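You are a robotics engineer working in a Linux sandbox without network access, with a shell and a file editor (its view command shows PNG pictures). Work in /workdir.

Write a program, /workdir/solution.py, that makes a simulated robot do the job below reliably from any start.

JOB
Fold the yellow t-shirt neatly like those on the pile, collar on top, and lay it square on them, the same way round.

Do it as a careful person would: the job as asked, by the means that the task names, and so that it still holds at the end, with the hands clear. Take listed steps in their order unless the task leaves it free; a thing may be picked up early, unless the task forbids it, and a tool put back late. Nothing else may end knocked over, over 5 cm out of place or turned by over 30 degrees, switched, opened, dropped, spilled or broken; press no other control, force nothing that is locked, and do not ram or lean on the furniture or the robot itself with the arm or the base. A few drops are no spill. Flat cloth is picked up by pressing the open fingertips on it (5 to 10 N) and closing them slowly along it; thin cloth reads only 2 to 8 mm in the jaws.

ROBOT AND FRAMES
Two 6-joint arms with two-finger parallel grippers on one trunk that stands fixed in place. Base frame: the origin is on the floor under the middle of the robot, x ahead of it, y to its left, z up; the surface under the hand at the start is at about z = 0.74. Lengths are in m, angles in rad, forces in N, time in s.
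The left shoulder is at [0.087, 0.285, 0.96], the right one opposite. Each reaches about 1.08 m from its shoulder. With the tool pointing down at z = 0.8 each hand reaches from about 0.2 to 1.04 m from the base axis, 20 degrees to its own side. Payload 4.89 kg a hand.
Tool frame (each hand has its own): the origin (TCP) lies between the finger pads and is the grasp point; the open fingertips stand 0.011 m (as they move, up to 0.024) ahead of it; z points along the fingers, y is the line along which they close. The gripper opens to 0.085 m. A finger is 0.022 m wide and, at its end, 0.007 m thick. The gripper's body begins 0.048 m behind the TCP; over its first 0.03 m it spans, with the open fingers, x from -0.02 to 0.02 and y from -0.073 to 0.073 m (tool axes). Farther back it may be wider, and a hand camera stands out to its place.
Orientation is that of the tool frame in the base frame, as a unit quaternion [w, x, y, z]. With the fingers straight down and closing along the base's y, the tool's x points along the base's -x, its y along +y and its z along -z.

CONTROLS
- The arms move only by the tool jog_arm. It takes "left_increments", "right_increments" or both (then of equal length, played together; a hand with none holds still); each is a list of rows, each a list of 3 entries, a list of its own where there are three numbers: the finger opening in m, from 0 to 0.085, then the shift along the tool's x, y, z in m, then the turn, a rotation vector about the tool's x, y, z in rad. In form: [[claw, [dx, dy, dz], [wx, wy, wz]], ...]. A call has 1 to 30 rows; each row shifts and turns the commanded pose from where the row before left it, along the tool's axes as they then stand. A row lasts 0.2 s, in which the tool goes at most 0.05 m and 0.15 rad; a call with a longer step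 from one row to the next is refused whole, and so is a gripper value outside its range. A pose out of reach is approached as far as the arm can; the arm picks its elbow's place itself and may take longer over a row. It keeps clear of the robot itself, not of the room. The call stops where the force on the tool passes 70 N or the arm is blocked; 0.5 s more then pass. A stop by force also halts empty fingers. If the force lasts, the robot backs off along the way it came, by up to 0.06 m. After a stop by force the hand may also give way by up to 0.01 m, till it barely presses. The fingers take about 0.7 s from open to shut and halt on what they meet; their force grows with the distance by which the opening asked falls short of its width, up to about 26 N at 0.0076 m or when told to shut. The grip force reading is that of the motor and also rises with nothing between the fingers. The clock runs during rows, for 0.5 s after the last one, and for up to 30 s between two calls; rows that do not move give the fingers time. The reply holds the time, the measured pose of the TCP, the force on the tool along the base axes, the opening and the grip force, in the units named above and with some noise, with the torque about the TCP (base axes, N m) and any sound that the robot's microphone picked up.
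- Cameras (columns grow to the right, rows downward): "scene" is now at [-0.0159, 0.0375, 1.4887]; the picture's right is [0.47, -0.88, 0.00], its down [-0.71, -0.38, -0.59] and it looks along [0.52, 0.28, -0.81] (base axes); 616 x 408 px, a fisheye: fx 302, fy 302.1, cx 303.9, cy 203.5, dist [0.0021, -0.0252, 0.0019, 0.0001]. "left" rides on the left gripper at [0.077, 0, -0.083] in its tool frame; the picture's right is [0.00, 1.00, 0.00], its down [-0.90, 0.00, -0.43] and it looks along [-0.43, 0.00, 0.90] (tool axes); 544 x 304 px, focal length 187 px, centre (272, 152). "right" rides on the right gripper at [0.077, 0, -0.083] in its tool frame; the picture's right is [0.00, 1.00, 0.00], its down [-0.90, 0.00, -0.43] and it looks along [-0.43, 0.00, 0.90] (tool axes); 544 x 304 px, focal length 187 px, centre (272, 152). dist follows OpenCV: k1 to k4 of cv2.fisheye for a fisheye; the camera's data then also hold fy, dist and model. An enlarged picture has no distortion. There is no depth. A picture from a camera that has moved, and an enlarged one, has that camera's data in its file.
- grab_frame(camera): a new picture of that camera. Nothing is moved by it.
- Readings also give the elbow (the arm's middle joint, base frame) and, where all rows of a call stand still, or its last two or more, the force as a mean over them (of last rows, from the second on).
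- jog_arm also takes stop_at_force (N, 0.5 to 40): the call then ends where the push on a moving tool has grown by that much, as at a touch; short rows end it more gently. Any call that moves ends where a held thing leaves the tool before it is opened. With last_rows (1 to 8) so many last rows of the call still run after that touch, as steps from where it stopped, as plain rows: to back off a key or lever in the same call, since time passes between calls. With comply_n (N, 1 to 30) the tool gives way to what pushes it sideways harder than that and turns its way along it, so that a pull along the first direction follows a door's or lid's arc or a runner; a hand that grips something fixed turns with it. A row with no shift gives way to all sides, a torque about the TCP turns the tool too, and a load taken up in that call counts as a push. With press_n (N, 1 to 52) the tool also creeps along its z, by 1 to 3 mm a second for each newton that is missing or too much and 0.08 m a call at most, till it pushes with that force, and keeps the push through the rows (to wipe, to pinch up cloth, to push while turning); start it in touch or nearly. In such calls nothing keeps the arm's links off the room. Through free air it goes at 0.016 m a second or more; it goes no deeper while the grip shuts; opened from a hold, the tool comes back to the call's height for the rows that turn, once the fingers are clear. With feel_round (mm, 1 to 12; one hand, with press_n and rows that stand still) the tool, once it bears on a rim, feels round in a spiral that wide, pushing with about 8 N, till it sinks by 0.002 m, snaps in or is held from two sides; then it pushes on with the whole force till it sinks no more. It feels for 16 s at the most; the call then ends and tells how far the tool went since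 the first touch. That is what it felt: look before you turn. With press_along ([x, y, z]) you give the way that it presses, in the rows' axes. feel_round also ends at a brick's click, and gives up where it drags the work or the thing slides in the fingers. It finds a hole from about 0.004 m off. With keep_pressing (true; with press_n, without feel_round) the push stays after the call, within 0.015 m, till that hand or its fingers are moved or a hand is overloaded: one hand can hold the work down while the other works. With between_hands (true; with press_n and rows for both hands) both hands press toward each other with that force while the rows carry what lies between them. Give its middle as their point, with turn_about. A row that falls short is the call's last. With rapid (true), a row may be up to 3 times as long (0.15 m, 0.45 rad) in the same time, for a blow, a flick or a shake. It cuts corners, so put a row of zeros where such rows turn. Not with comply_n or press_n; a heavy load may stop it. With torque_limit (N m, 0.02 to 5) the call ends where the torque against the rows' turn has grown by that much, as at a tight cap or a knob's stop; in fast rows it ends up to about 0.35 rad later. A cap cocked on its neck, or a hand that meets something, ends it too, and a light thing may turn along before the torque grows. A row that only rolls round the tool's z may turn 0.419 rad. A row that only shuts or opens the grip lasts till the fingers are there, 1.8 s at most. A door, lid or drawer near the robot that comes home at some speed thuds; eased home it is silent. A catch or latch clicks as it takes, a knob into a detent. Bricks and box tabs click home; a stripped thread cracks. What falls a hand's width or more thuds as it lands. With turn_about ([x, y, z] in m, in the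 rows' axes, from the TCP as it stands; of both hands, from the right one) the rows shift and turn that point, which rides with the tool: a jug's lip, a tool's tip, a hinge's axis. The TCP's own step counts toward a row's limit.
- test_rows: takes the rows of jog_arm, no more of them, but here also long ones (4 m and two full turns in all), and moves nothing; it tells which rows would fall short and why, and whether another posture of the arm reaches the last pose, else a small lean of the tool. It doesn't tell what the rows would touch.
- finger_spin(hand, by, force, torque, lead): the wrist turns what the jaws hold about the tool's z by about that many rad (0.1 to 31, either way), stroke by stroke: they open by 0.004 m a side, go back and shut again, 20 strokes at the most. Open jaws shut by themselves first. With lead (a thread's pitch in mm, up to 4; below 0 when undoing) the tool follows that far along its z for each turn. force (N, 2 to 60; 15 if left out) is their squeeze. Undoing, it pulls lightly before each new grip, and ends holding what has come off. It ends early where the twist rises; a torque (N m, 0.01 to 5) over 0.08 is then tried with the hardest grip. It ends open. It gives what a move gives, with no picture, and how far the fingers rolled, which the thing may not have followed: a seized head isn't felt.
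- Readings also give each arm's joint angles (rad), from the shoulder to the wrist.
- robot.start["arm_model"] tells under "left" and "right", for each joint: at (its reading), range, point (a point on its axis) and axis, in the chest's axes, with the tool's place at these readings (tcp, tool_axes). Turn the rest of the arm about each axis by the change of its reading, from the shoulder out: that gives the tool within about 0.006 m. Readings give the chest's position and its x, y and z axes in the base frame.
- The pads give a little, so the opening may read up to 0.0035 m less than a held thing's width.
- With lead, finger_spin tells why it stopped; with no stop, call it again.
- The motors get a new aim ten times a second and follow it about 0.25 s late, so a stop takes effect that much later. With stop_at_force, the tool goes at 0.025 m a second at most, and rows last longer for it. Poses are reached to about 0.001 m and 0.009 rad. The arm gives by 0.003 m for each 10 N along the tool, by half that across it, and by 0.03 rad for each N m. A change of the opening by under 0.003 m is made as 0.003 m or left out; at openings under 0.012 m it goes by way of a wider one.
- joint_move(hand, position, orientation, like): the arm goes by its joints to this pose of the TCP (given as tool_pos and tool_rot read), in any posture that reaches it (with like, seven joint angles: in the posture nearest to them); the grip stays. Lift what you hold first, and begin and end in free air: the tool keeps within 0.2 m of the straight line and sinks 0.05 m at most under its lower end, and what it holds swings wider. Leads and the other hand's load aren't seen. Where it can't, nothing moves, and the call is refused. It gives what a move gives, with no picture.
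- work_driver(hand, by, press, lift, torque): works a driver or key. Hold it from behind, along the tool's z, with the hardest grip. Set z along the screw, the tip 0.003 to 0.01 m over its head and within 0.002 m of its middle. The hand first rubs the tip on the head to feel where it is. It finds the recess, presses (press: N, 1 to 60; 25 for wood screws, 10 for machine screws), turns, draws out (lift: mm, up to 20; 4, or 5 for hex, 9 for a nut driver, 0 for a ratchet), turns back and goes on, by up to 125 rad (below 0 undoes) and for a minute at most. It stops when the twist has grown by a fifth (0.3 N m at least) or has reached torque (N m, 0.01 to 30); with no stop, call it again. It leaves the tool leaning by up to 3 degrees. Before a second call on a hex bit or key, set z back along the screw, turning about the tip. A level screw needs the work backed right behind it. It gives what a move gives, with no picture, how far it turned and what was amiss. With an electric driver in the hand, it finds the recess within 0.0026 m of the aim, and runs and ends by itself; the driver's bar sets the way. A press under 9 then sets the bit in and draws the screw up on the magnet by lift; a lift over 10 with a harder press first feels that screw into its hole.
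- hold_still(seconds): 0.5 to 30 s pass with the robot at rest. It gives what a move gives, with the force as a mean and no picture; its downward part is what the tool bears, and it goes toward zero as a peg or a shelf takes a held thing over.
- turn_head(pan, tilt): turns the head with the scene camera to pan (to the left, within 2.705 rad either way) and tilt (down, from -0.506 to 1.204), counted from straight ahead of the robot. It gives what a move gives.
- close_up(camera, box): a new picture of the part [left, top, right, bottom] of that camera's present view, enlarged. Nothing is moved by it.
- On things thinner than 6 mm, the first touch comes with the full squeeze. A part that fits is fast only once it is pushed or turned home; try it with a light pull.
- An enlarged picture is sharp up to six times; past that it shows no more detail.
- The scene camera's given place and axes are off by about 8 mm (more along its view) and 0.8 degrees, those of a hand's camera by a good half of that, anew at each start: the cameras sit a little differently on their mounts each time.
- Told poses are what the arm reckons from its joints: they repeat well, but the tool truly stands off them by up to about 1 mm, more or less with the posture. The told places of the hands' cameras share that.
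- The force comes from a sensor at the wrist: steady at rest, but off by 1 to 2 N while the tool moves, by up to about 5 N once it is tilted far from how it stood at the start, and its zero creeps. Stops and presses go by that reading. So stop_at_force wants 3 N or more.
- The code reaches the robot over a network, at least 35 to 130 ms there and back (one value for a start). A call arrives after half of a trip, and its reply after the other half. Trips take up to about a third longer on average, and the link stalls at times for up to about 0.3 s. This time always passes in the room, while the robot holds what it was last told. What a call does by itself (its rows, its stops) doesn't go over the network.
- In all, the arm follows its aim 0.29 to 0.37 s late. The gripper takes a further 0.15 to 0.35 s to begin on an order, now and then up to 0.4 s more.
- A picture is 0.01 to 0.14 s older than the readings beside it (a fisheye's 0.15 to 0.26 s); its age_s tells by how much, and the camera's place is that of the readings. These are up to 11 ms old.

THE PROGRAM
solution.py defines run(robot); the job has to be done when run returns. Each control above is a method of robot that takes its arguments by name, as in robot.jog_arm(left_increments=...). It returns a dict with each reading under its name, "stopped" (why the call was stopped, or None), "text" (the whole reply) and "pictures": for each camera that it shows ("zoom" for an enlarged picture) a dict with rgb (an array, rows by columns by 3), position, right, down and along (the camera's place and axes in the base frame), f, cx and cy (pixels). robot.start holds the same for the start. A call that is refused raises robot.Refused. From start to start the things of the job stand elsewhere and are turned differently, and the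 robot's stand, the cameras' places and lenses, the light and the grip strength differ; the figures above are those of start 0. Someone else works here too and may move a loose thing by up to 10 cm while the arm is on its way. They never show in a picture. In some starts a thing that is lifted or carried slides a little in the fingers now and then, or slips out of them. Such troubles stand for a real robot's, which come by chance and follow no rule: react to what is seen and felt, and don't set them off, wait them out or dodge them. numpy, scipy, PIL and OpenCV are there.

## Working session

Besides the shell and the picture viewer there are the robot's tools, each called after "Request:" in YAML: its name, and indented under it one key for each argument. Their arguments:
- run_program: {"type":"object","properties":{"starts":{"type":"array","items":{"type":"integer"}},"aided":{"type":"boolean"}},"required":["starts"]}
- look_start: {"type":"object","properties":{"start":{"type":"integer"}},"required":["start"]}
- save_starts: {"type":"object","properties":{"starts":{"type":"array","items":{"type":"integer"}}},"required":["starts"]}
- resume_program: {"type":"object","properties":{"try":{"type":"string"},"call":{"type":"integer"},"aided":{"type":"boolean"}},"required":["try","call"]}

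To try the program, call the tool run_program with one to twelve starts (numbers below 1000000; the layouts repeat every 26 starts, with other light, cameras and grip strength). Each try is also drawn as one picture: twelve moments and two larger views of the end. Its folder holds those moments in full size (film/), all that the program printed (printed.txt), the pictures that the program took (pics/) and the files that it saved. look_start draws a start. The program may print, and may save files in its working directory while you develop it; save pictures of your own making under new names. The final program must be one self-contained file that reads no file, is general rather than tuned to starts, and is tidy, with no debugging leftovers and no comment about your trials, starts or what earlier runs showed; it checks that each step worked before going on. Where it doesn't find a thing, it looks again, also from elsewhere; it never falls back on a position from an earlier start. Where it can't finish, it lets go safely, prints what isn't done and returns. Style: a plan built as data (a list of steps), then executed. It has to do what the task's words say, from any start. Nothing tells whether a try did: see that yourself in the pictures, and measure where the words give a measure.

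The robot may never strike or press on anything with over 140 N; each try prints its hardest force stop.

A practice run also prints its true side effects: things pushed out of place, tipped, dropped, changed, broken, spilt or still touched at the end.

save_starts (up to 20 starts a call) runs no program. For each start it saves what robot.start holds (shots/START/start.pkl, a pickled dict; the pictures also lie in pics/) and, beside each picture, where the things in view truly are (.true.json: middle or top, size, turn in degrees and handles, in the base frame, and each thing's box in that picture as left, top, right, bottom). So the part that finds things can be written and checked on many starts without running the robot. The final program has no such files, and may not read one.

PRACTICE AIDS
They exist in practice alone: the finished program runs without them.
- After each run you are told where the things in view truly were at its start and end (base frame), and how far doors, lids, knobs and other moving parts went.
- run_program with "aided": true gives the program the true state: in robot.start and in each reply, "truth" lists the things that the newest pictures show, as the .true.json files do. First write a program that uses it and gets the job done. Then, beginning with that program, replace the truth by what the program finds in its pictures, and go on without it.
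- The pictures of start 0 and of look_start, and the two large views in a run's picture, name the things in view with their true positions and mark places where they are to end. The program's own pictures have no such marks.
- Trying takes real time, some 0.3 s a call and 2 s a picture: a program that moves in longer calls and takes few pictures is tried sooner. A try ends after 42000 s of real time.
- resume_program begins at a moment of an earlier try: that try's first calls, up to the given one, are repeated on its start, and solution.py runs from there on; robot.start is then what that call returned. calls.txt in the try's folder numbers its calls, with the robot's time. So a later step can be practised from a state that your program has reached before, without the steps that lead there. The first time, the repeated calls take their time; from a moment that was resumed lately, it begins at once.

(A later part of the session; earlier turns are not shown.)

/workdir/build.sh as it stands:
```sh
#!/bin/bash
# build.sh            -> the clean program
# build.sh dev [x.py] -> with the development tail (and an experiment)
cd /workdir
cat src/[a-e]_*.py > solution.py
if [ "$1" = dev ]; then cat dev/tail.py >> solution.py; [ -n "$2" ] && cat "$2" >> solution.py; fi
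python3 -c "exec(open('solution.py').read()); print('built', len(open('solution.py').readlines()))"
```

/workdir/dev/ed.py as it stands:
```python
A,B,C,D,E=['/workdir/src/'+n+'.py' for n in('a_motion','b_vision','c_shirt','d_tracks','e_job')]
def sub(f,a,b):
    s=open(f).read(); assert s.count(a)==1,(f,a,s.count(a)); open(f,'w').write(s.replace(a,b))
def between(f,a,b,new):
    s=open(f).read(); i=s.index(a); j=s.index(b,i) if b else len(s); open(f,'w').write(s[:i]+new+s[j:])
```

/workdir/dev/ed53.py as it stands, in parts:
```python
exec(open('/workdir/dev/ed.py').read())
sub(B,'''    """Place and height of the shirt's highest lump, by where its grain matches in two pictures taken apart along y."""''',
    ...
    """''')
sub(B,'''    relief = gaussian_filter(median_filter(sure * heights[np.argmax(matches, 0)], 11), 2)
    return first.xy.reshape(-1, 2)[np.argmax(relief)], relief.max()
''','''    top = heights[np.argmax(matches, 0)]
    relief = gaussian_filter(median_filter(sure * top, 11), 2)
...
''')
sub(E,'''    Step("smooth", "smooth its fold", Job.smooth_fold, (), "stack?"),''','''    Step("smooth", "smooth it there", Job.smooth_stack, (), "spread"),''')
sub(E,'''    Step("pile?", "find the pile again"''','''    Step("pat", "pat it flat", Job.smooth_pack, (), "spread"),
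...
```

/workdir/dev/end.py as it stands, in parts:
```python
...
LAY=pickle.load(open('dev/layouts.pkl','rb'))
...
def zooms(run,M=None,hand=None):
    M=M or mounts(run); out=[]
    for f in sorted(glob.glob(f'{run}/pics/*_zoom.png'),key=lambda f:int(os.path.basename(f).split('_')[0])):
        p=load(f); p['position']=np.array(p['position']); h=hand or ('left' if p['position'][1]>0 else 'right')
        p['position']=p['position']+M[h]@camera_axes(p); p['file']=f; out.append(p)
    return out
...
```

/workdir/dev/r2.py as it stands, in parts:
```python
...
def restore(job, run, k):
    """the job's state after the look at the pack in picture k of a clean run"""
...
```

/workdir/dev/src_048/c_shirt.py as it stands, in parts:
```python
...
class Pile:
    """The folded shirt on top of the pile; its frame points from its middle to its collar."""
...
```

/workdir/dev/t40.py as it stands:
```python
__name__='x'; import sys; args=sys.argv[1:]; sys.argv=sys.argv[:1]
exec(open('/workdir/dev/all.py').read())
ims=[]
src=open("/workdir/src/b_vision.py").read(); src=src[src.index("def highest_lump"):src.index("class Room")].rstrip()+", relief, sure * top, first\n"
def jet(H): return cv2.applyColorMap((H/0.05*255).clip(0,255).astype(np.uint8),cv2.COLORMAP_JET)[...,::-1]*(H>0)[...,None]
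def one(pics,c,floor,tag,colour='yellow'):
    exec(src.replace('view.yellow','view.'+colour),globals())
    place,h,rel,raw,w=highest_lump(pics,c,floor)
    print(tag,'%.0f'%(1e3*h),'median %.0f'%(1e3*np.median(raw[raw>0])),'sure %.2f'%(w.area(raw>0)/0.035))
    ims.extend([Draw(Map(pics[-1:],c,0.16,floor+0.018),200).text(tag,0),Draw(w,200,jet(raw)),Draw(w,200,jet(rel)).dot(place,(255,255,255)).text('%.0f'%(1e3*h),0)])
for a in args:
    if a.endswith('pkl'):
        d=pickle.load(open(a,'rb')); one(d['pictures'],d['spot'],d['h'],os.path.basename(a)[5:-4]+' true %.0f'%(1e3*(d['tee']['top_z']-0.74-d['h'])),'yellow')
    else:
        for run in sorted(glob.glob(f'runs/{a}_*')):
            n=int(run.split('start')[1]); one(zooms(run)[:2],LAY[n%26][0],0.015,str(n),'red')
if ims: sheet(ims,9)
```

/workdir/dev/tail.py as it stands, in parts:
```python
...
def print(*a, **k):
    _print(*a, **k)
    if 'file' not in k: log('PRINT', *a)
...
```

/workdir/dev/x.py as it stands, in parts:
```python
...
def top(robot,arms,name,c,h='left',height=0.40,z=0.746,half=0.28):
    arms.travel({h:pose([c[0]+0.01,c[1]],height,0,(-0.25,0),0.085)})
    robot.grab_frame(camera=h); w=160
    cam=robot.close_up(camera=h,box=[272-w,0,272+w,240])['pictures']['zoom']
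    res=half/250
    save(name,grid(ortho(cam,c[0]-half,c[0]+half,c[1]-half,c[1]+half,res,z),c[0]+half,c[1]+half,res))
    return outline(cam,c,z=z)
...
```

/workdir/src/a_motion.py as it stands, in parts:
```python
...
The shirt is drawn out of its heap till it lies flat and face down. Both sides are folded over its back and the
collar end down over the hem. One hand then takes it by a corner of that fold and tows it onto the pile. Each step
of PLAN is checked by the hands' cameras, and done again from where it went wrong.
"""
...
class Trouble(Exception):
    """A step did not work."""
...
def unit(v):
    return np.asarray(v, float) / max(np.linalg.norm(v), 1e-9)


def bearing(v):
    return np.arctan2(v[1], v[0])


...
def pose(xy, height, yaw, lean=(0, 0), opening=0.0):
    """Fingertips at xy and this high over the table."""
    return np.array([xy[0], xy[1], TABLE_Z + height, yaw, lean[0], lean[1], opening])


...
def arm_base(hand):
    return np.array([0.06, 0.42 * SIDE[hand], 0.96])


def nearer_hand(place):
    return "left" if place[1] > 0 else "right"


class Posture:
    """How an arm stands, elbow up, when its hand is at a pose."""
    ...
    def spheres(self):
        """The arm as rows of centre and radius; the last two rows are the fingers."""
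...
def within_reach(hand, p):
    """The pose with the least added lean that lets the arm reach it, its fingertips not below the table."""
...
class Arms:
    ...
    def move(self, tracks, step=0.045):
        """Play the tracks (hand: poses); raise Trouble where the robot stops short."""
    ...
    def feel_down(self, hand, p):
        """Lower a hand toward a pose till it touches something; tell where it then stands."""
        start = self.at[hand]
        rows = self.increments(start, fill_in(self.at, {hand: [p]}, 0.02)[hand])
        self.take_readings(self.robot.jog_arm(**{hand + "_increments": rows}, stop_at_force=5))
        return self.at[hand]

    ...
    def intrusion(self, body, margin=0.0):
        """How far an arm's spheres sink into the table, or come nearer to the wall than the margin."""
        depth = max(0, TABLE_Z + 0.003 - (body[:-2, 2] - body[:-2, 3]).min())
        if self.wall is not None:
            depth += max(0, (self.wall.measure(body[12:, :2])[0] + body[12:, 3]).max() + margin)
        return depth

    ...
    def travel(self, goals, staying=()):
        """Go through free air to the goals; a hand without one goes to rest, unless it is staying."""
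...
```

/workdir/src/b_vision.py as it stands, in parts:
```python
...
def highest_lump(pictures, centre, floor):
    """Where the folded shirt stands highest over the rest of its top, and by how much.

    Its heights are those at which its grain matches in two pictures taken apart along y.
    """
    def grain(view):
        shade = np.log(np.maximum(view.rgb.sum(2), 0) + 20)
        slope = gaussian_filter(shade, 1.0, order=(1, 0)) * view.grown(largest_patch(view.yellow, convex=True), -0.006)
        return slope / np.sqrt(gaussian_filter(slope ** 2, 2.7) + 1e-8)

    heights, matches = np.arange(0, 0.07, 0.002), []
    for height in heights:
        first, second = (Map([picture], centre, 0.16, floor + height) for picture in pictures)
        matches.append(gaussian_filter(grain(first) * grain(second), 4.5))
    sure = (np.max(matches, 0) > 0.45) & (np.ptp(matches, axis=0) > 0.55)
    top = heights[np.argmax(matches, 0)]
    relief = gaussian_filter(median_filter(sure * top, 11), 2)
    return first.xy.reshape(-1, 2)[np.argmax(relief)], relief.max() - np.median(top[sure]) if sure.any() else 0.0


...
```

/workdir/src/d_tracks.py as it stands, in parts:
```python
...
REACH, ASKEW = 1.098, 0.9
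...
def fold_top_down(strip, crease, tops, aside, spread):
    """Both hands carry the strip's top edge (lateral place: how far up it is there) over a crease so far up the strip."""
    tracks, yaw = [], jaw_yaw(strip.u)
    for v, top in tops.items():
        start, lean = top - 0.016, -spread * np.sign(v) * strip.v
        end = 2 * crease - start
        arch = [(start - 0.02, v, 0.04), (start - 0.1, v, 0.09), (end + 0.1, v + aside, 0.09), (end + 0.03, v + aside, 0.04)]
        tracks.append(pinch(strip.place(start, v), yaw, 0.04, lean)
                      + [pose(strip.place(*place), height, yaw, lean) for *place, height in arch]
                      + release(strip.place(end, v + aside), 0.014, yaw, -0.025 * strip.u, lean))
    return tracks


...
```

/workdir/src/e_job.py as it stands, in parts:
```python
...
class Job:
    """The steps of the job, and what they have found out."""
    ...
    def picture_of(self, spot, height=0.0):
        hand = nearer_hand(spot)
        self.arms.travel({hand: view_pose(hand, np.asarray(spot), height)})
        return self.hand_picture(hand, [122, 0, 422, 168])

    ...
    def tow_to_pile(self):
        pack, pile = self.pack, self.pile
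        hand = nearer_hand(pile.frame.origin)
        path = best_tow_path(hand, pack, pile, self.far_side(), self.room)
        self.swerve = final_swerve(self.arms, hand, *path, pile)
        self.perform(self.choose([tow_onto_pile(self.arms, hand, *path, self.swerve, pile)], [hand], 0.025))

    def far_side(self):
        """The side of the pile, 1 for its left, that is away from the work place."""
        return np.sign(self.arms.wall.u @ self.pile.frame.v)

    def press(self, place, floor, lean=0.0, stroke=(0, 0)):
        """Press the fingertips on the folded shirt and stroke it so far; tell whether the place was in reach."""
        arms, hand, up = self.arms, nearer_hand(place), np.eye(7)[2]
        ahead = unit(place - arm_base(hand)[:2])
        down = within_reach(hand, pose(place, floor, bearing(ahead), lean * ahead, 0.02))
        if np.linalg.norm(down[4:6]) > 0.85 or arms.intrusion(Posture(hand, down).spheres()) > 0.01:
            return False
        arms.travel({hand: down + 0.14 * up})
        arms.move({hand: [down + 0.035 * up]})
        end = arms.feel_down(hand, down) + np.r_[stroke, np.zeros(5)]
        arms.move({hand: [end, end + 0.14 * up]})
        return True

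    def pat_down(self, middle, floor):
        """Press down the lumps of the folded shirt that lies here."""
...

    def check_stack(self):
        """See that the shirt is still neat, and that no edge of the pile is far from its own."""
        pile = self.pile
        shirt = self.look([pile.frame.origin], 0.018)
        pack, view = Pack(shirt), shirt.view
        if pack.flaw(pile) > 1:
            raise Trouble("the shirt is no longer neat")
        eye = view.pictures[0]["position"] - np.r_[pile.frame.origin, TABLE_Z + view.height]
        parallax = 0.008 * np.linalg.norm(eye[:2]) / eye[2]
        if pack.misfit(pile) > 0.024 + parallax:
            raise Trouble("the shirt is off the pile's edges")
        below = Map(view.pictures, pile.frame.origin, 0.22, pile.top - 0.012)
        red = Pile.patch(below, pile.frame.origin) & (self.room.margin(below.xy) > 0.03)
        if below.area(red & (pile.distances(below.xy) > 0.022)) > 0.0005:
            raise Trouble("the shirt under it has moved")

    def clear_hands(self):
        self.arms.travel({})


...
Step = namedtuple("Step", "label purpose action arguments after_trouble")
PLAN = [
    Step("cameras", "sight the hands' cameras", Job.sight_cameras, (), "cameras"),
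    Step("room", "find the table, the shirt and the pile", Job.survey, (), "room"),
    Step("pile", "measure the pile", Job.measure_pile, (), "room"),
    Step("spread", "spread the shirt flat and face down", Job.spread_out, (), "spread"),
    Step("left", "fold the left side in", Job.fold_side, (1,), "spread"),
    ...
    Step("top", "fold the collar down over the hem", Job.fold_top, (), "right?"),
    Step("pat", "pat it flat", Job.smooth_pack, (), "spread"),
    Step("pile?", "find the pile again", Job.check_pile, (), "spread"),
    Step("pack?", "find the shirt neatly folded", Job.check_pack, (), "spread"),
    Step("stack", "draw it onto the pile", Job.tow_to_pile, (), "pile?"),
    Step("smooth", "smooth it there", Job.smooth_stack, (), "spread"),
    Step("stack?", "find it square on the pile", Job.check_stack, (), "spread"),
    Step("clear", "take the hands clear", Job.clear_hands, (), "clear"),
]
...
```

View /workdir/dev/v.png

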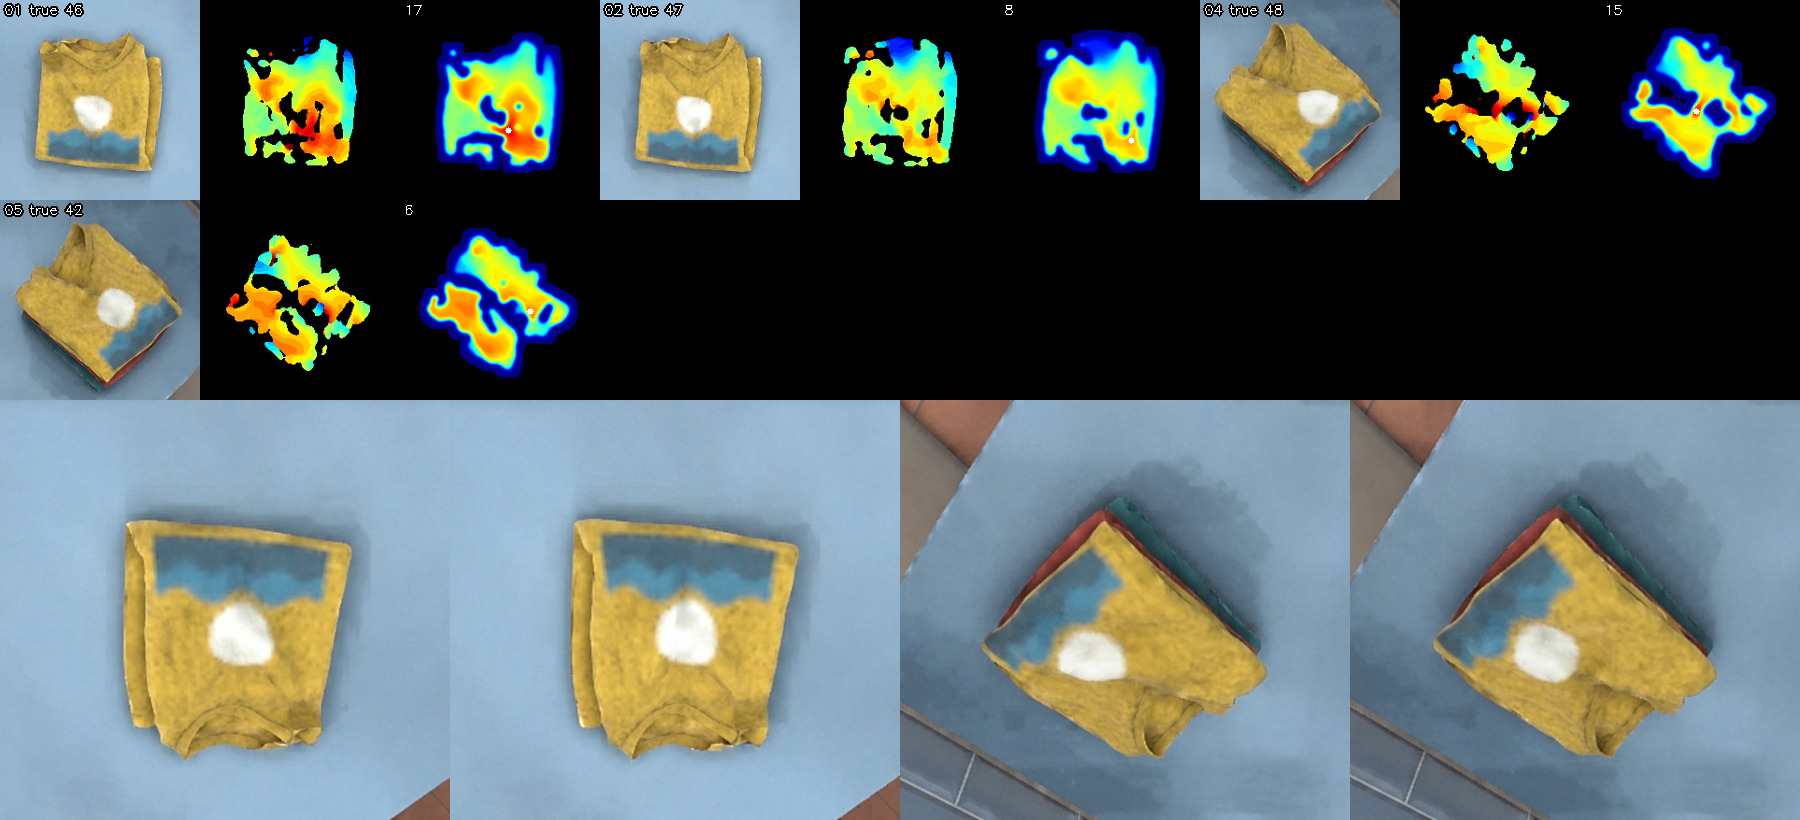

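```bash
cd /workdir; cat > dev/ed54.py <<'E'
exec(open('/workdir/dev/ed.py').read())
sub(B,'''    """Where the folded shirt stands highest over the rest of its top, and by how much.

    Its heights are those at which its grain matches in two pictures taken apart along y.
    """''','''    """Where the shirt stands highest over a floor, and how high, by where its grain matches in two views apart along y."""''')
sub(B,'''    top = heights[np.argmax(matches, 0)]
    relief = gaussian_filter(median_filter(sure * top, 11), 2)
    return first.xy.reshape(-1, 2)[np.argmax(relief)], relief.max() - np.median(top[sure]) if sure.any() else 0.0
''','''    relief = gaussian_filter(median_filter(sure * heights[np.argmax(matches, 0)], 11), 2)
    return first.xy.reshape(-1, 2)[np.argmax(relief)], relief.max()
''')
between(E,'    def press(self','    def check_stack','''    def press(self, place, lean=0.0, stroke=(0, 0)):
        """Press the fingertips on the stacked shirt and stroke it so far; tell whether the place was in reach."""
        arms, hand, up = self.arms, nearer_hand(place), np.eye(7)[2]
        ahead = unit(place - arm_base(hand)[:2])
        down = within_reach(hand, pose(place, self.pile.top, bearing(ahead), lean * ahead, 0.02))
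        if np.linalg.norm(down[4:6]) > 0.85 or arms.intrusion(Posture(hand, down).spheres()) > 0.01:
            return False
        arms.travel({hand: down + 0.14 * up})
        arms.move({hand: [down + 0.035 * up]})
        end = arms.feel_down(hand, down) + np.r_[stroke, np.zeros(5)]
        arms.move({hand: [end, end + 0.12 * up]})
        return True

    def smooth_fold(self):
        """A hand that tows askew leaves the fold arched; stroke its free corner outward."""
        if abs(self.swerve) >= ASKEW:
            outward = -self.far_side() * self.pile.frame.v
            self.press(self.pile.frame.place(-0.085) + 0.06 * outward, 0.7, 0.012 * outward)

''')
sub(E,'''    def clear_hands(self):''','''    def pat_down(self):
        """Press down the stacked shirt's lumps, and see that it is then smooth and still in place."""
        middle, floor = self.pile.frame.origin, self.pile.top
        aside = middle + 0.14 * unit([0, arm_base(nearer_hand(middle))[1] - middle[1]])
        for pats in range(5):
            place, height = highest_lump([self.picture_of(spot, floor) for spot in (aside, middle)], middle, floor)
            if height < 0.034 or pats == 4 or not self.press(place):
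                break
        if height > 0.046:
            raise Trouble("a lump stays in the shirt")
        if pats:
            self.check_stack()

    def clear_hands(self):''')
sub(E,'''    Step("smooth", "smooth it there", Job.smooth_stack, (), "spread"),''','''    Step("smooth", "smooth its fold", Job.smooth_fold, (), "stack?"),''')
sub(E,'''    Step("pat", "pat it flat", Job.smooth_pack, (), "spread"),
''','')
sub(E,'''    Step("clear",''','''    Step("pat", "pat it smooth", Job.pat_down, (), "spread"),
    Step("clear",''')
sub(A,'''collar end down over the hem. One hand then takes it by a corner of that fold and tows it onto the pile. Each step
of PLAN is checked by the hands' cameras, and done again from where it went wrong.''','''collar end down over the hem. One hand then takes it by a corner of that fold, tows it onto the pile and pats it
smooth. Each step of PLAN is checked by the hands' cameras, and done again from where it went wrong.''')
sub(D,'''    """Both hands carry the strip's top edge (lateral place: how far up it is there) over a crease so far up the strip."""''',
'''    """Both hands carry the strip's top edge (lateral place: how far up it is there) over a crease, and a little aside."""''')
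E
python3 dev/ed54.py; ./build.sh; sed -i 's/relief, sure \* top, first/relief, sure * heights[np.argmax(matches, 0)], first/' dev/t40.py
cat > dev/t42.py <<'E'
__name__='x'; import sys; args=sys.argv[1:]; sys.argv=sys.argv[:1]
exec(open('/workdir/dev/all.py').read())
for r in args:
  out=[]
  for run in sorted(glob.glob(f'runs/{r}_*')):
    n=int(run.split('start')[1]); P=Pile(zooms(run)[:2],LAY[n%26][0]); out.append('%d:%.0f'%(n,1e3*P.top))
  print(' '.join(out))
E
python3 dev/t42.py 042 044 048; cat > dev/r2b.py <<'E'
def attempt(f, *a):
    try: f(*a)
    except Trouble as t: print(t)
def main(robot):
    job = Job(robot); restore(job, '048', 356)
    job.tow_to_pile()
    for f in (job.smooth_fold, job.check_stack, job.pat_down, job.clear_hands): attempt(f)
E
./build.sh dev dev/r2.py
```

```text
built 1488
277:42 278:42 280:42 282:42 283:46 288:38 294:38 298:42 299:46 300:42 305:42 307:46
287:42 290:46 295:42 296:34 302:42 310:42 311:42 312:38 320:38 326:42 331:38 345:46
313:42 314:38 317:38 321:46 322:38 324:46 328:42 336:42 337:42 338:46 352:42 357:42
built 1620
```

```bash
cd /workdir; grep -c "development only" solution.py; sed -n '/def press/,/def clear_hands/p' src/e_job.py
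```

```text
1
    def press(self, place, lean=0.0, stroke=(0, 0)):
        """Press the fingertips on the stacked shirt and stroke it so far; tell whether the place was in reach."""
        arms, hand, up = self.arms, nearer_hand(place), np.eye(7)[2]
        ahead = unit(place - arm_base(hand)[:2])
        down = within_reach(hand, pose(place, self.pile.top, bearing(ahead), lean * ahead, 0.02))
        if np.linalg.norm(down[4:6]) > 0.85 or arms.intrusion(Posture(hand, down).spheres()) > 0.01:
            return False
        arms.travel({hand: down + 0.14 * up})
        arms.move({hand: [down + 0.035 * up]})
        end = arms.feel_down(hand, down) + np.r_[stroke, np.zeros(5)]
        arms.move({hand: [end, end + 0.12 * up]})
        return True

    def smooth_fold(self):
        """A hand that tows askew leaves the fold arched; stroke its free corner outward."""
        if abs(self.swerve) >= ASKEW:
            outward = -self.far_side() * self.pile.frame.v
            self.press(self.pile.frame.place(-0.085) + 0.06 * outward, 0.7, 0.012 * outward)

    def check_stack(self):
        """See that the shirt is still neat, and that no edge of the pile is far from its own."""
        pile = self.pile
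        shirt = self.look([pile.frame.origin], 0.018)
        pack, view = Pack(shirt), shirt.view
        if pack.flaw(pile) > 1:
            raise Trouble("the shirt is no longer neat")
        eye = view.pictures[0]["position"] - np.r_[pile.frame.origin, TABLE_Z + view.height]
        parallax = 0.008 * np.linalg.norm(eye[:2]) / eye[2]
        if pack.misfit(pile) > 0.024 + parallax:
            raise Trouble("the shirt is off the pile's edges")
        below = Map(view.pictures, pile.frame.origin, 0.22, pile.top - 0.012)
        red = Pile.patch(below, pile.frame.origin) & (self.room.margin(below.xy) > 0.03)
        if below.area(red & (pile.distances(below.xy) > 0.022)) > 0.0005:
            raise Trouble("the shirt under it has moved")

    def pat_down(self):
        """Press down the stacked shirt's lumps, and see that it is then smooth and still in place."""
        middle, floor = self.pile.frame.origin, self.pile.top
        aside = middle + 0.14 * unit([0, arm_base(nearer_hand(middle))[1] - middle[1]])
        for pats in range(5):
            place, height = highest_lump([self.picture_of(spot, floor) for spot in (aside, middle)], middle, floor)
            if height < 0.034 or pats == 4 or not self.press(place):
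                break
        if height > 0.046:
            raise Trouble("a lump stays in the shirt")
        if pats:
            self.check_stack()

    def clear_hands(self):
```

Request:
resume_program:
  try: "048_start322"
  call: 310
  aided: true

```text
start 322: the program ran to its end; ended at 790 s after 25 calls; force stops 0; side effects: none; picture: runs/051_start322/film.png
truly, at the start (base frame, m): yellow t-shirt middle [0.705, -0.101, 0.774], its own corners (two of the hem, then the upper outer ends) [[0.711, -0.137, 0.741], [0.675, -0.089, 0.741], [0.615, -0.058, 0.741], [0.772, -0.104, 0.741]], the middle of its top edge [0.684, -0.079, 0.803], 17% lying open
truly, at the end (base frame, m): yellow t-shirt middle [1.127, -0.59, 0.796], its own corners (two of the hem, then the upper outer ends) [[1.159, -0.478, 0.8], [1.224, -0.556, 0.794], [1.136, -0.643, 0.803], [1.105, -0.535, 0.795]], the middle of its top edge [1.207, -0.522, 0.792], 26% lying open
Offset [-0.005  0.004 -0.017  0.222  0.181  0.729  0.012]
lump 2 floor 0.038 [ 1.106 -0.576] 47 (0.828, [1.128, -0.59, 0.797])
lump 3 floor 0.038 [ 1.126 -0.624] 42 (0.822, [1.127, -0.59, 0.796])
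Offset [-0.006  0.004 -0.02   0.224  0.181  0.574  0.012]
```

```bash
cd /workdir; ./build.sh; rm -rf dev/src_052; cp -r src dev/src_052; cp solution.py dev/solution_052.py; grep -c "development only" solution.py; awk 'length>128' solution.py | wc -l
```

```text
built 1488
0
0
```

Request:
run_program:
  starts: [315,318,323,325,327,329,332,333,334,346,354,366]

```text
start 315: the program ran to its end; ended at 409 s after 190 calls; force stops 0; side effects: none; picture: runs/052_start315/film.png
truly, at the start (base frame, m): yellow t-shirt middle [0.593, 0.069, 0.774], its own corners (two of the hem, then the upper outer ends) [[0.576, 0.037, 0.741], [0.576, 0.096, 0.741], [0.546, 0.158, 0.741], [0.644, 0.027, 0.741]], the middle of its top edge [0.589, 0.1, 0.803], 17% lying open
truly, at the end (base frame, m): yellow t-shirt middle [0.533, -0.666, 0.794], its own corners (two of the hem, then the upper outer ends) [[0.633, -0.604, 0.792], [0.622, -0.675, 0.794], [0.553, -0.724, 0.79], [0.512, -0.585, 0.794]], the middle of its top edge [0.649, -0.663, 0.788], 27% lying open
Could not find the strip even: the collar is not in the middle of the strip.
Done: the folded shirt lies on the pile.

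start 318: the program ran to its end; ended at 191 s after 91 calls; force stops 0; side effects: none; picture: runs/052_start318/film.png
truly, at the start (base frame, m): yellow t-shirt middle [0.563, 0.04, 0.774], its own corners (two of the hem, then the upper outer ends) [[0.545, 0.008, 0.741], [0.547, 0.067, 0.741], [0.52, 0.13, 0.741], [0.613, -0.005, 0.741]], the middle of its top edge [0.561, 0.071, 0.803], 17% lying open
truly, at the end (base frame, m): yellow t-shirt middle [0.482, -0.665, 0.794], its own corners (two of the hem, then the upper outer ends) [[0.566, -0.628, 0.79], [0.558, -0.697, 0.791], [0.501, -0.634, 0.805], [0.492, -0.673, 0.786]], the middle of its top edge [0.593, -0.667, 0.783], 28% lying open
Done: the folded shirt lies on the pile.

start 323: the program ran to its end; ended at 224 s after 105 calls; force stops 0; side effects: none; picture: runs/052_start323/film.png
truly, at the start (base frame, m): yellow t-shirt middle [0.544, -0.049, 0.774], its own corners (two of the hem, then the upper outer ends) [[0.517, -0.074, 0.741], [0.537, -0.018, 0.741], [0.531, 0.05, 0.741], [0.578, -0.107, 0.741]], the middle of its top edge [0.551, -0.019, 0.803], 17% lying open
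truly, at the end (base frame, m): yellow t-shirt middle [0.485, -0.772, 0.794], its own corners (two of the hem, then the upper outer ends) [[0.578, -0.719, 0.791], [0.579, -0.798, 0.791], [0.489, -0.753, 0.79], [0.508, -0.805, 0.79]], the middle of its top edge [0.601, -0.778, 0.783], 29% lying open
Done: the folded shirt lies on the pile.

start 325: the program ran to its end; ended at 214 s after 100 calls; force stops 0; side effects: none; picture: runs/052_start325/film.png
truly, at the start (base frame, m): yellow t-shirt middle [0.505, 0.079, 0.774], its own corners (two of the hem, then the upper outer ends) [[0.496, 0.043, 0.741], [0.483, 0.101, 0.741], [0.441, 0.155, 0.741], [0.565, 0.048, 0.741]], the middle of its top edge [0.495, 0.108, 0.803], 18% lying open
truly, at the end (base frame, m): yellow t-shirt middle [0.428, -0.615, 0.795], its own corners (two of the hem, then the upper outer ends) [[0.513, -0.603, 0.791], [0.51, -0.633, 0.79], [0.44, -0.634, 0.793], [0.457, -0.659, 0.79]], the middle of its top edge [0.54, -0.598, 0.783], 26% lying open; folded red t-shirt middle [0.445, -0.615, 0.771], turned -89.0 degrees; folded teal t-shirt middle [0.455, -0.611, 0.75], turned -91.0 degrees
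Done: the folded shirt lies on the pile.

start 327: the program ran to its end; ended at 326 s after 141 calls; force stops 0; side effects: none; picture: runs/052_start327/film.png
truly, at the start (base frame, m): yellow t-shirt middle [0.46, 0.12, 0.774], its own corners (two of the hem, then the upper outer ends) [[0.451, 0.084, 0.741], [0.438, 0.142, 0.741], [0.396, 0.197, 0.741], [0.52, 0.089, 0.741]], the middle of its top edge [0.45, 0.149, 0.803], 17% lying open
truly, at the end (base frame, m): yellow t-shirt middle [0.425, -0.566, 0.795], its own corners (two of the hem, then the upper outer ends) [[0.506, -0.54, 0.791], [0.502, -0.59, 0.79], [0.433, -0.543, 0.803], [0.453, -0.61, 0.79]], the middle of its top edge [0.54, -0.563, 0.783], 28% lying open; folded red t-shirt middle [0.445, -0.565, 0.771], turned -89.0 degrees; folded teal t-shirt middle [0.455, -0.561, 0.75], turned -91.0 degrees
Done: the folded shirt lies on the pile.

start 329: the program ran to its end; ended at 209 s after 93 calls; force stops 0; side effects: none; picture: runs/052_start329/film.png
truly, at the start (base frame, m): yellow t-shirt middle [0.591, 0.097, 0.774], its own corners (two of the hem, then the upper outer ends) [[0.574, 0.065, 0.741], [0.575, 0.124, 0.741], [0.548, 0.187, 0.741], [0.641, 0.053, 0.741]], the middle of its top edge [0.588, 0.128, 0.803], 18% lying open
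truly, at the end (base frame, m): yellow t-shirt middle [0.483, -0.618, 0.793], its own corners (two of the hem, then the upper outer ends) [[0.541, -0.579, 0.791], [0.55, -0.646, 0.79], [0.521, -0.607, 0.792], [0.525, -0.657, 0.79]], the middle of its top edge [0.604, -0.626, 0.783], 29% lying open; folded red t-shirt middle [0.495, -0.615, 0.771], turned -89.0 degrees; folded teal t-shirt middle [0.505, -0.611, 0.75], turned -91.0 degrees
Done: the folded shirt lies on the pile.

start 332: the program ran to its end; ended at 228 s after 102 calls; force stops 0; side effects: none; picture: runs/052_start332/film.png
truly, at the start (base frame, m): yellow t-shirt middle [0.739, -0.084, 0.774], its own corners (two of the hem, then the upper outer ends) [[0.72, -0.116, 0.741], [0.724, -0.057, 0.741], [0.698, 0.007, 0.741], [0.788, -0.13, 0.741]], the middle of its top edge [0.737, -0.054, 0.803], 17% lying open
truly, at the end (base frame, m): yellow t-shirt middle [0.631, -0.712, 0.794], its own corners (two of the hem, then the upper outer ends) [[0.721, -0.659, 0.79], [0.714, -0.762, 0.791], [0.659, -0.669, 0.796], [0.637, -0.723, 0.786]], the middle of its top edge [0.742, -0.711, 0.783], 29% lying open
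Done: the folded shirt lies on the pile.

start 333: the program ran to its end; ended at 262 s after 117 calls; force stops 0; side effects: none; picture: runs/052_start333/film.png
truly, at the start (base frame, m): yellow t-shirt middle [0.649, 0.107, 0.774], its own corners (two of the hem, then the upper outer ends) [[0.666, 0.139, 0.741], [0.665, 0.08, 0.741], [0.693, 0.017, 0.741], [0.598, 0.151, 0.741]], the middle of its top edge [0.652, 0.076, 0.803], 18% lying open
truly, at the end (base frame, m): yellow t-shirt middle [0.722, 0.724, 0.794], its own corners (two of the hem, then the upper outer ends) [[0.65, 0.711, 0.788], [0.645, 0.765, 0.791], [0.703, 0.691, 0.794], [0.705, 0.74, 0.787]], the middle of its top edge [0.603, 0.73, 0.783], 27% lying open
Done: the folded shirt lies on the pile.

start 334: the program ran to its end; ended at 249 s after 107 calls; force stops 0; side effects: none; picture: runs/052_start334/film.png
truly, at the start (base frame, m): yellow t-shirt middle [0.615, 0.039, 0.774], its own corners (two of the hem, then the upper outer ends) [[0.6, 0.005, 0.741], [0.597, 0.065, 0.741], [0.565, 0.125, 0.741], [0.668, -0.002, 0.741]], the middle of its top edge [0.61, 0.069, 0.803], 17% lying open; folded red t-shirt middle [0.545, -0.664, 0.771], turned -89.0 degrees; folded teal t-shirt middle [0.555, -0.66, 0.75], turned -91.0 degrees
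truly, at the end (base frame, m): yellow t-shirt middle [0.532, -0.658, 0.794], its own corners (two of the hem, then the upper outer ends) [[0.616, -0.606, 0.791], [0.61, -0.688, 0.792], [0.537, -0.642, 0.791], [0.582, -0.68, 0.789]], the middle of its top edge [0.64, -0.666, 0.783], 28% lying open
Done: the folded shirt lies on the pile.

start 346: the program ran to its end; ended at 250 s after 119 calls; force stops 0; side effects: none; picture: runs/052_start346/film.png
truly, at the start (base frame, m): yellow t-shirt middle [0.665, -0.011, 0.774], its own corners (two of the hem, then the upper outer ends) [[0.657, -0.046, 0.741], [0.643, 0.011, 0.741], [0.599, 0.064, 0.741], [0.726, -0.04, 0.741]], the middle of its top edge [0.654, 0.018, 0.803], 17% lying open
truly, at the end (base frame, m): yellow t-shirt middle [1.132, -0.515, 0.795], its own corners (two of the hem, then the upper outer ends) [[1.15, -0.427, 0.791], [1.202, -0.471, 0.791], [1.117, -0.462, 0.795], [1.137, -0.498, 0.793]], the middle of its top edge [1.205, -0.43, 0.783], 27% lying open
Done: the folded shirt lies on the pile.

start 354: the program ran to its end; ended at 211 s after 93 calls; force stops 0; side effects: none; picture: runs/052_start354/film.png
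truly, at the start (base frame, m): yellow t-shirt middle [0.779, 0.001, 0.774], its own corners (two of the hem, then the upper outer ends) [[0.805, 0.027, 0.741], [0.788, -0.029, 0.741], [0.798, -0.097, 0.741], [0.743, 0.057, 0.741]], the middle of its top edge [0.774, -0.029, 0.803], 17% lying open; folded red t-shirt middle [0.805, 0.615, 0.771], turned 91.0 degrees
truly, at the end (base frame, m): yellow t-shirt middle [0.816, 0.619, 0.794], its own corners (two of the hem, then the upper outer ends) [[0.729, 0.586, 0.792], [0.737, 0.655, 0.79], [0.804, 0.589, 0.793], [0.798, 0.632, 0.792]], the middle of its top edge [0.705, 0.616, 0.784], 28% lying open
Done: the folded shirt lies on the pile.

start 366: the program ran to its end; ended at 1690 s after 707 calls; force stops 0; side effects: none; picture: runs/052_start366/film.png
truly, at the start (base frame, m): yellow t-shirt middle [0.696, -0.197, 0.774], its own corners (two of the hem, then the upper outer ends) [[0.702, -0.233, 0.741], [0.667, -0.185, 0.741], [0.606, -0.153, 0.741], [0.763, -0.201, 0.741]], the middle of its top edge [0.675, -0.175, 0.803], 17% lying open
truly, at the end (base frame, m): yellow t-shirt middle [1.123, -0.675, 0.795], its own corners (two of the hem, then the upper outer ends) [[1.145, -0.591, 0.793], [1.201, -0.659, 0.795], [1.114, -0.638, 0.811], [1.158, -0.678, 0.791]], the middle of its top edge [1.22, -0.609, 0.783], 28% lying open
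Could not find the strip even: the collar is not in the middle of the strip.
Could not pat it smooth: a lump stays in the shirt.
Could not find it square on the pile: the shirt is no longer neat.
Could not pat it smooth: a lump stays in the shirt.
Could not pat it smooth: a lump stays in the shirt.
While spreading the shirt: the arms cannot do that there.
While spreading the shirt: the arms cannot do that there.
While spreading the shirt: the arms cannot do that there.
Done: the folded shirt lies on the pile.
```

```bash
cd /workdir && python3 dev/end.py 052; python3 dev/all.py 052; ls
```

```text
315 u-6 v-2 a+0.9 L223 W182 so4 edges -2 -8 | -0 -3 mis 10
318 u-2 v-2 a-1.7 L224 W184 so2 edges -1 -6 | -2 -1 mis 8
323 u+2 v-7 a+0.9 L225 W187 so4 edges +5 +1 | -10 -6 mis 10
325 u-9 v-1 a+2.4 L226 W167 so3 edges -5 -13 | +6 -6 mis 17
327 u-10 v-1 a+0.1 L228 W175 so2 edges -10 -11 | +5 -6 mis 11
329 u+0 v-2 a+0.6 L238 W182 so4 edges -3 +5 | -3 -3 mis 7
332 u-11 v+4 a+2.3 L221 W187 so2 edges -4 -14 | +4 +7 mis 19
333 u-6 v-12 a-0.5 L232 W180 so4 edges -8 -4 | -8 -12 mis 17
334 u-5 v+11 a+2.0 L224 W185 so2 edges +1 -5 | +10 +12 mis 17
346 u-3 v+4 a+4.0 L224 W180 so2 edges +1 -6 | +2 +2 mis 16
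354 u-3 v-3 a+1.7 L224 W191 so1 edges +2 -6 | -6 -0 mis 9
366 u-26 v-4 a-1.0 L225 W188 so1 edges -24 -27 | -5 -3 mis 29
315 L3 213 | L230 W184 so4 f0.91 oc-12 bc+2 flaw 0.51 | L222 W182 so4 f0.94 oc-14 bc+3 flaw 0.57 u-1 v-2 a+0.2 mis4
318 L6 091 | L224 W181 so4 f0.94 oc+7 bc-12 flaw 0.35 | L223 W185 so1 f0.95 oc+1 bc-11 flaw 0.34 u-4 v-2 a-1.9 mis9
323 L11 118 | L223 W187 so4 f0.89 oc-10 bc-3 flaw 0.56 | L226 W186 so4 f0.91 oc-10 bc+4 flaw 0.46 u+4 v-8 a+0.5 mis10
325 L13 113 | L225 W166 so6 f0.93 oc+12 bc-7 flaw 0.77 | L225 W167 so3 f0.94 oc+9 bc-2 flaw 0.75 u-5 v+1 a+1.6 mis12
327 L15 160 | L227 W178 so2 f0.92 oc+10 bc-7 flaw 0.41 | L227 W175 so3 f0.93 oc+2 bc-3 flaw 0.37 u-7 v-3 a-0.4 mis8
329 L17 104 | L225 W184 so5 f0.92 oc-5 bc-23 flaw 0.69 | L237 W181 so5 f0.92 oc-11 bc-10 flaw 0.49 u+3 v-3 a-0.5 mis9
332 L20 115 | L222 W192 so3 f0.92 oc-0 bc-10 flaw 0.43 | L223 W188 so2 f0.92 oc-8 bc-4 flaw 0.40 u-5 v+4 a+2.6 mis11
333 L21 133 | L228 W176 so5 f0.89 oc+6 bc-4 flaw 0.60 | L232 W180 so4 f0.93 oc-6 bc+0 flaw 0.36 u-5 v-9 a-1.2 mis14
334 L22 122 | L222 W187 so4 f0.92 oc-7 bc-6 flaw 0.41 | L224 W185 so2 f0.94 oc-14 bc-6 flaw 0.59 u-8 v+6 a+2.3 mis13
346 L8 119 | L226 W177 so4 f0.93 oc+2 bc-11 flaw 0.38 | L225 W181 so2 f0.93 oc-6 bc-13 flaw 0.40 u+3 v+3 a+2.4 mis8
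354 L16 104 | L217 W193 so3 f0.94 oc-1 bc-7 flaw 0.42 | L224 W191 so1 f0.93 oc-4 bc-4 flaw 0.36 u-4 v-5 a+1.0 mis10
366 L2 223 | L229 W183 so7 f0.92 oc+0 bc-12 flaw 0.48 | L234 W192 so2 f0.92 oc-4 bc-8 flaw 0.48 u-6 v+6 a+2.3 mis17
366 L2 358 | L225 W178 so4 f0.93 oc-8 bc-7 flaw 0.36 | L237 W198 so4 f0.85 oc-32 bc-1 flaw 1.35 u-11 v+1 a+2.1 mis20
366 L2 507 | L227 W184 so2 f0.91 oc+1 bc-8 flaw 0.46 | L226 W181 so2 f0.93 oc-12 bc-14 flaw 0.49 u-4 v+2 a+2.4 mis8
366 L2 634 | L224 W176 so4 f0.93 oc-3 bc-11 flaw 0.34 | L227 W190 so3 f0.89 oc-18 bc-6 flaw 0.73 u-2 v-2 a+0.7 mis8
366 L2 752 | L225 W184 so4 f0.93 oc+2 bc-13 flaw 0.40 | L225 W188 so1 f0.92 oc-11 bc-15 flaw 0.47 u-4 v-4 a-0.2 mis8
build.sh
dev
log.txt
pics
runs
shots
solution.py
src
start0
```

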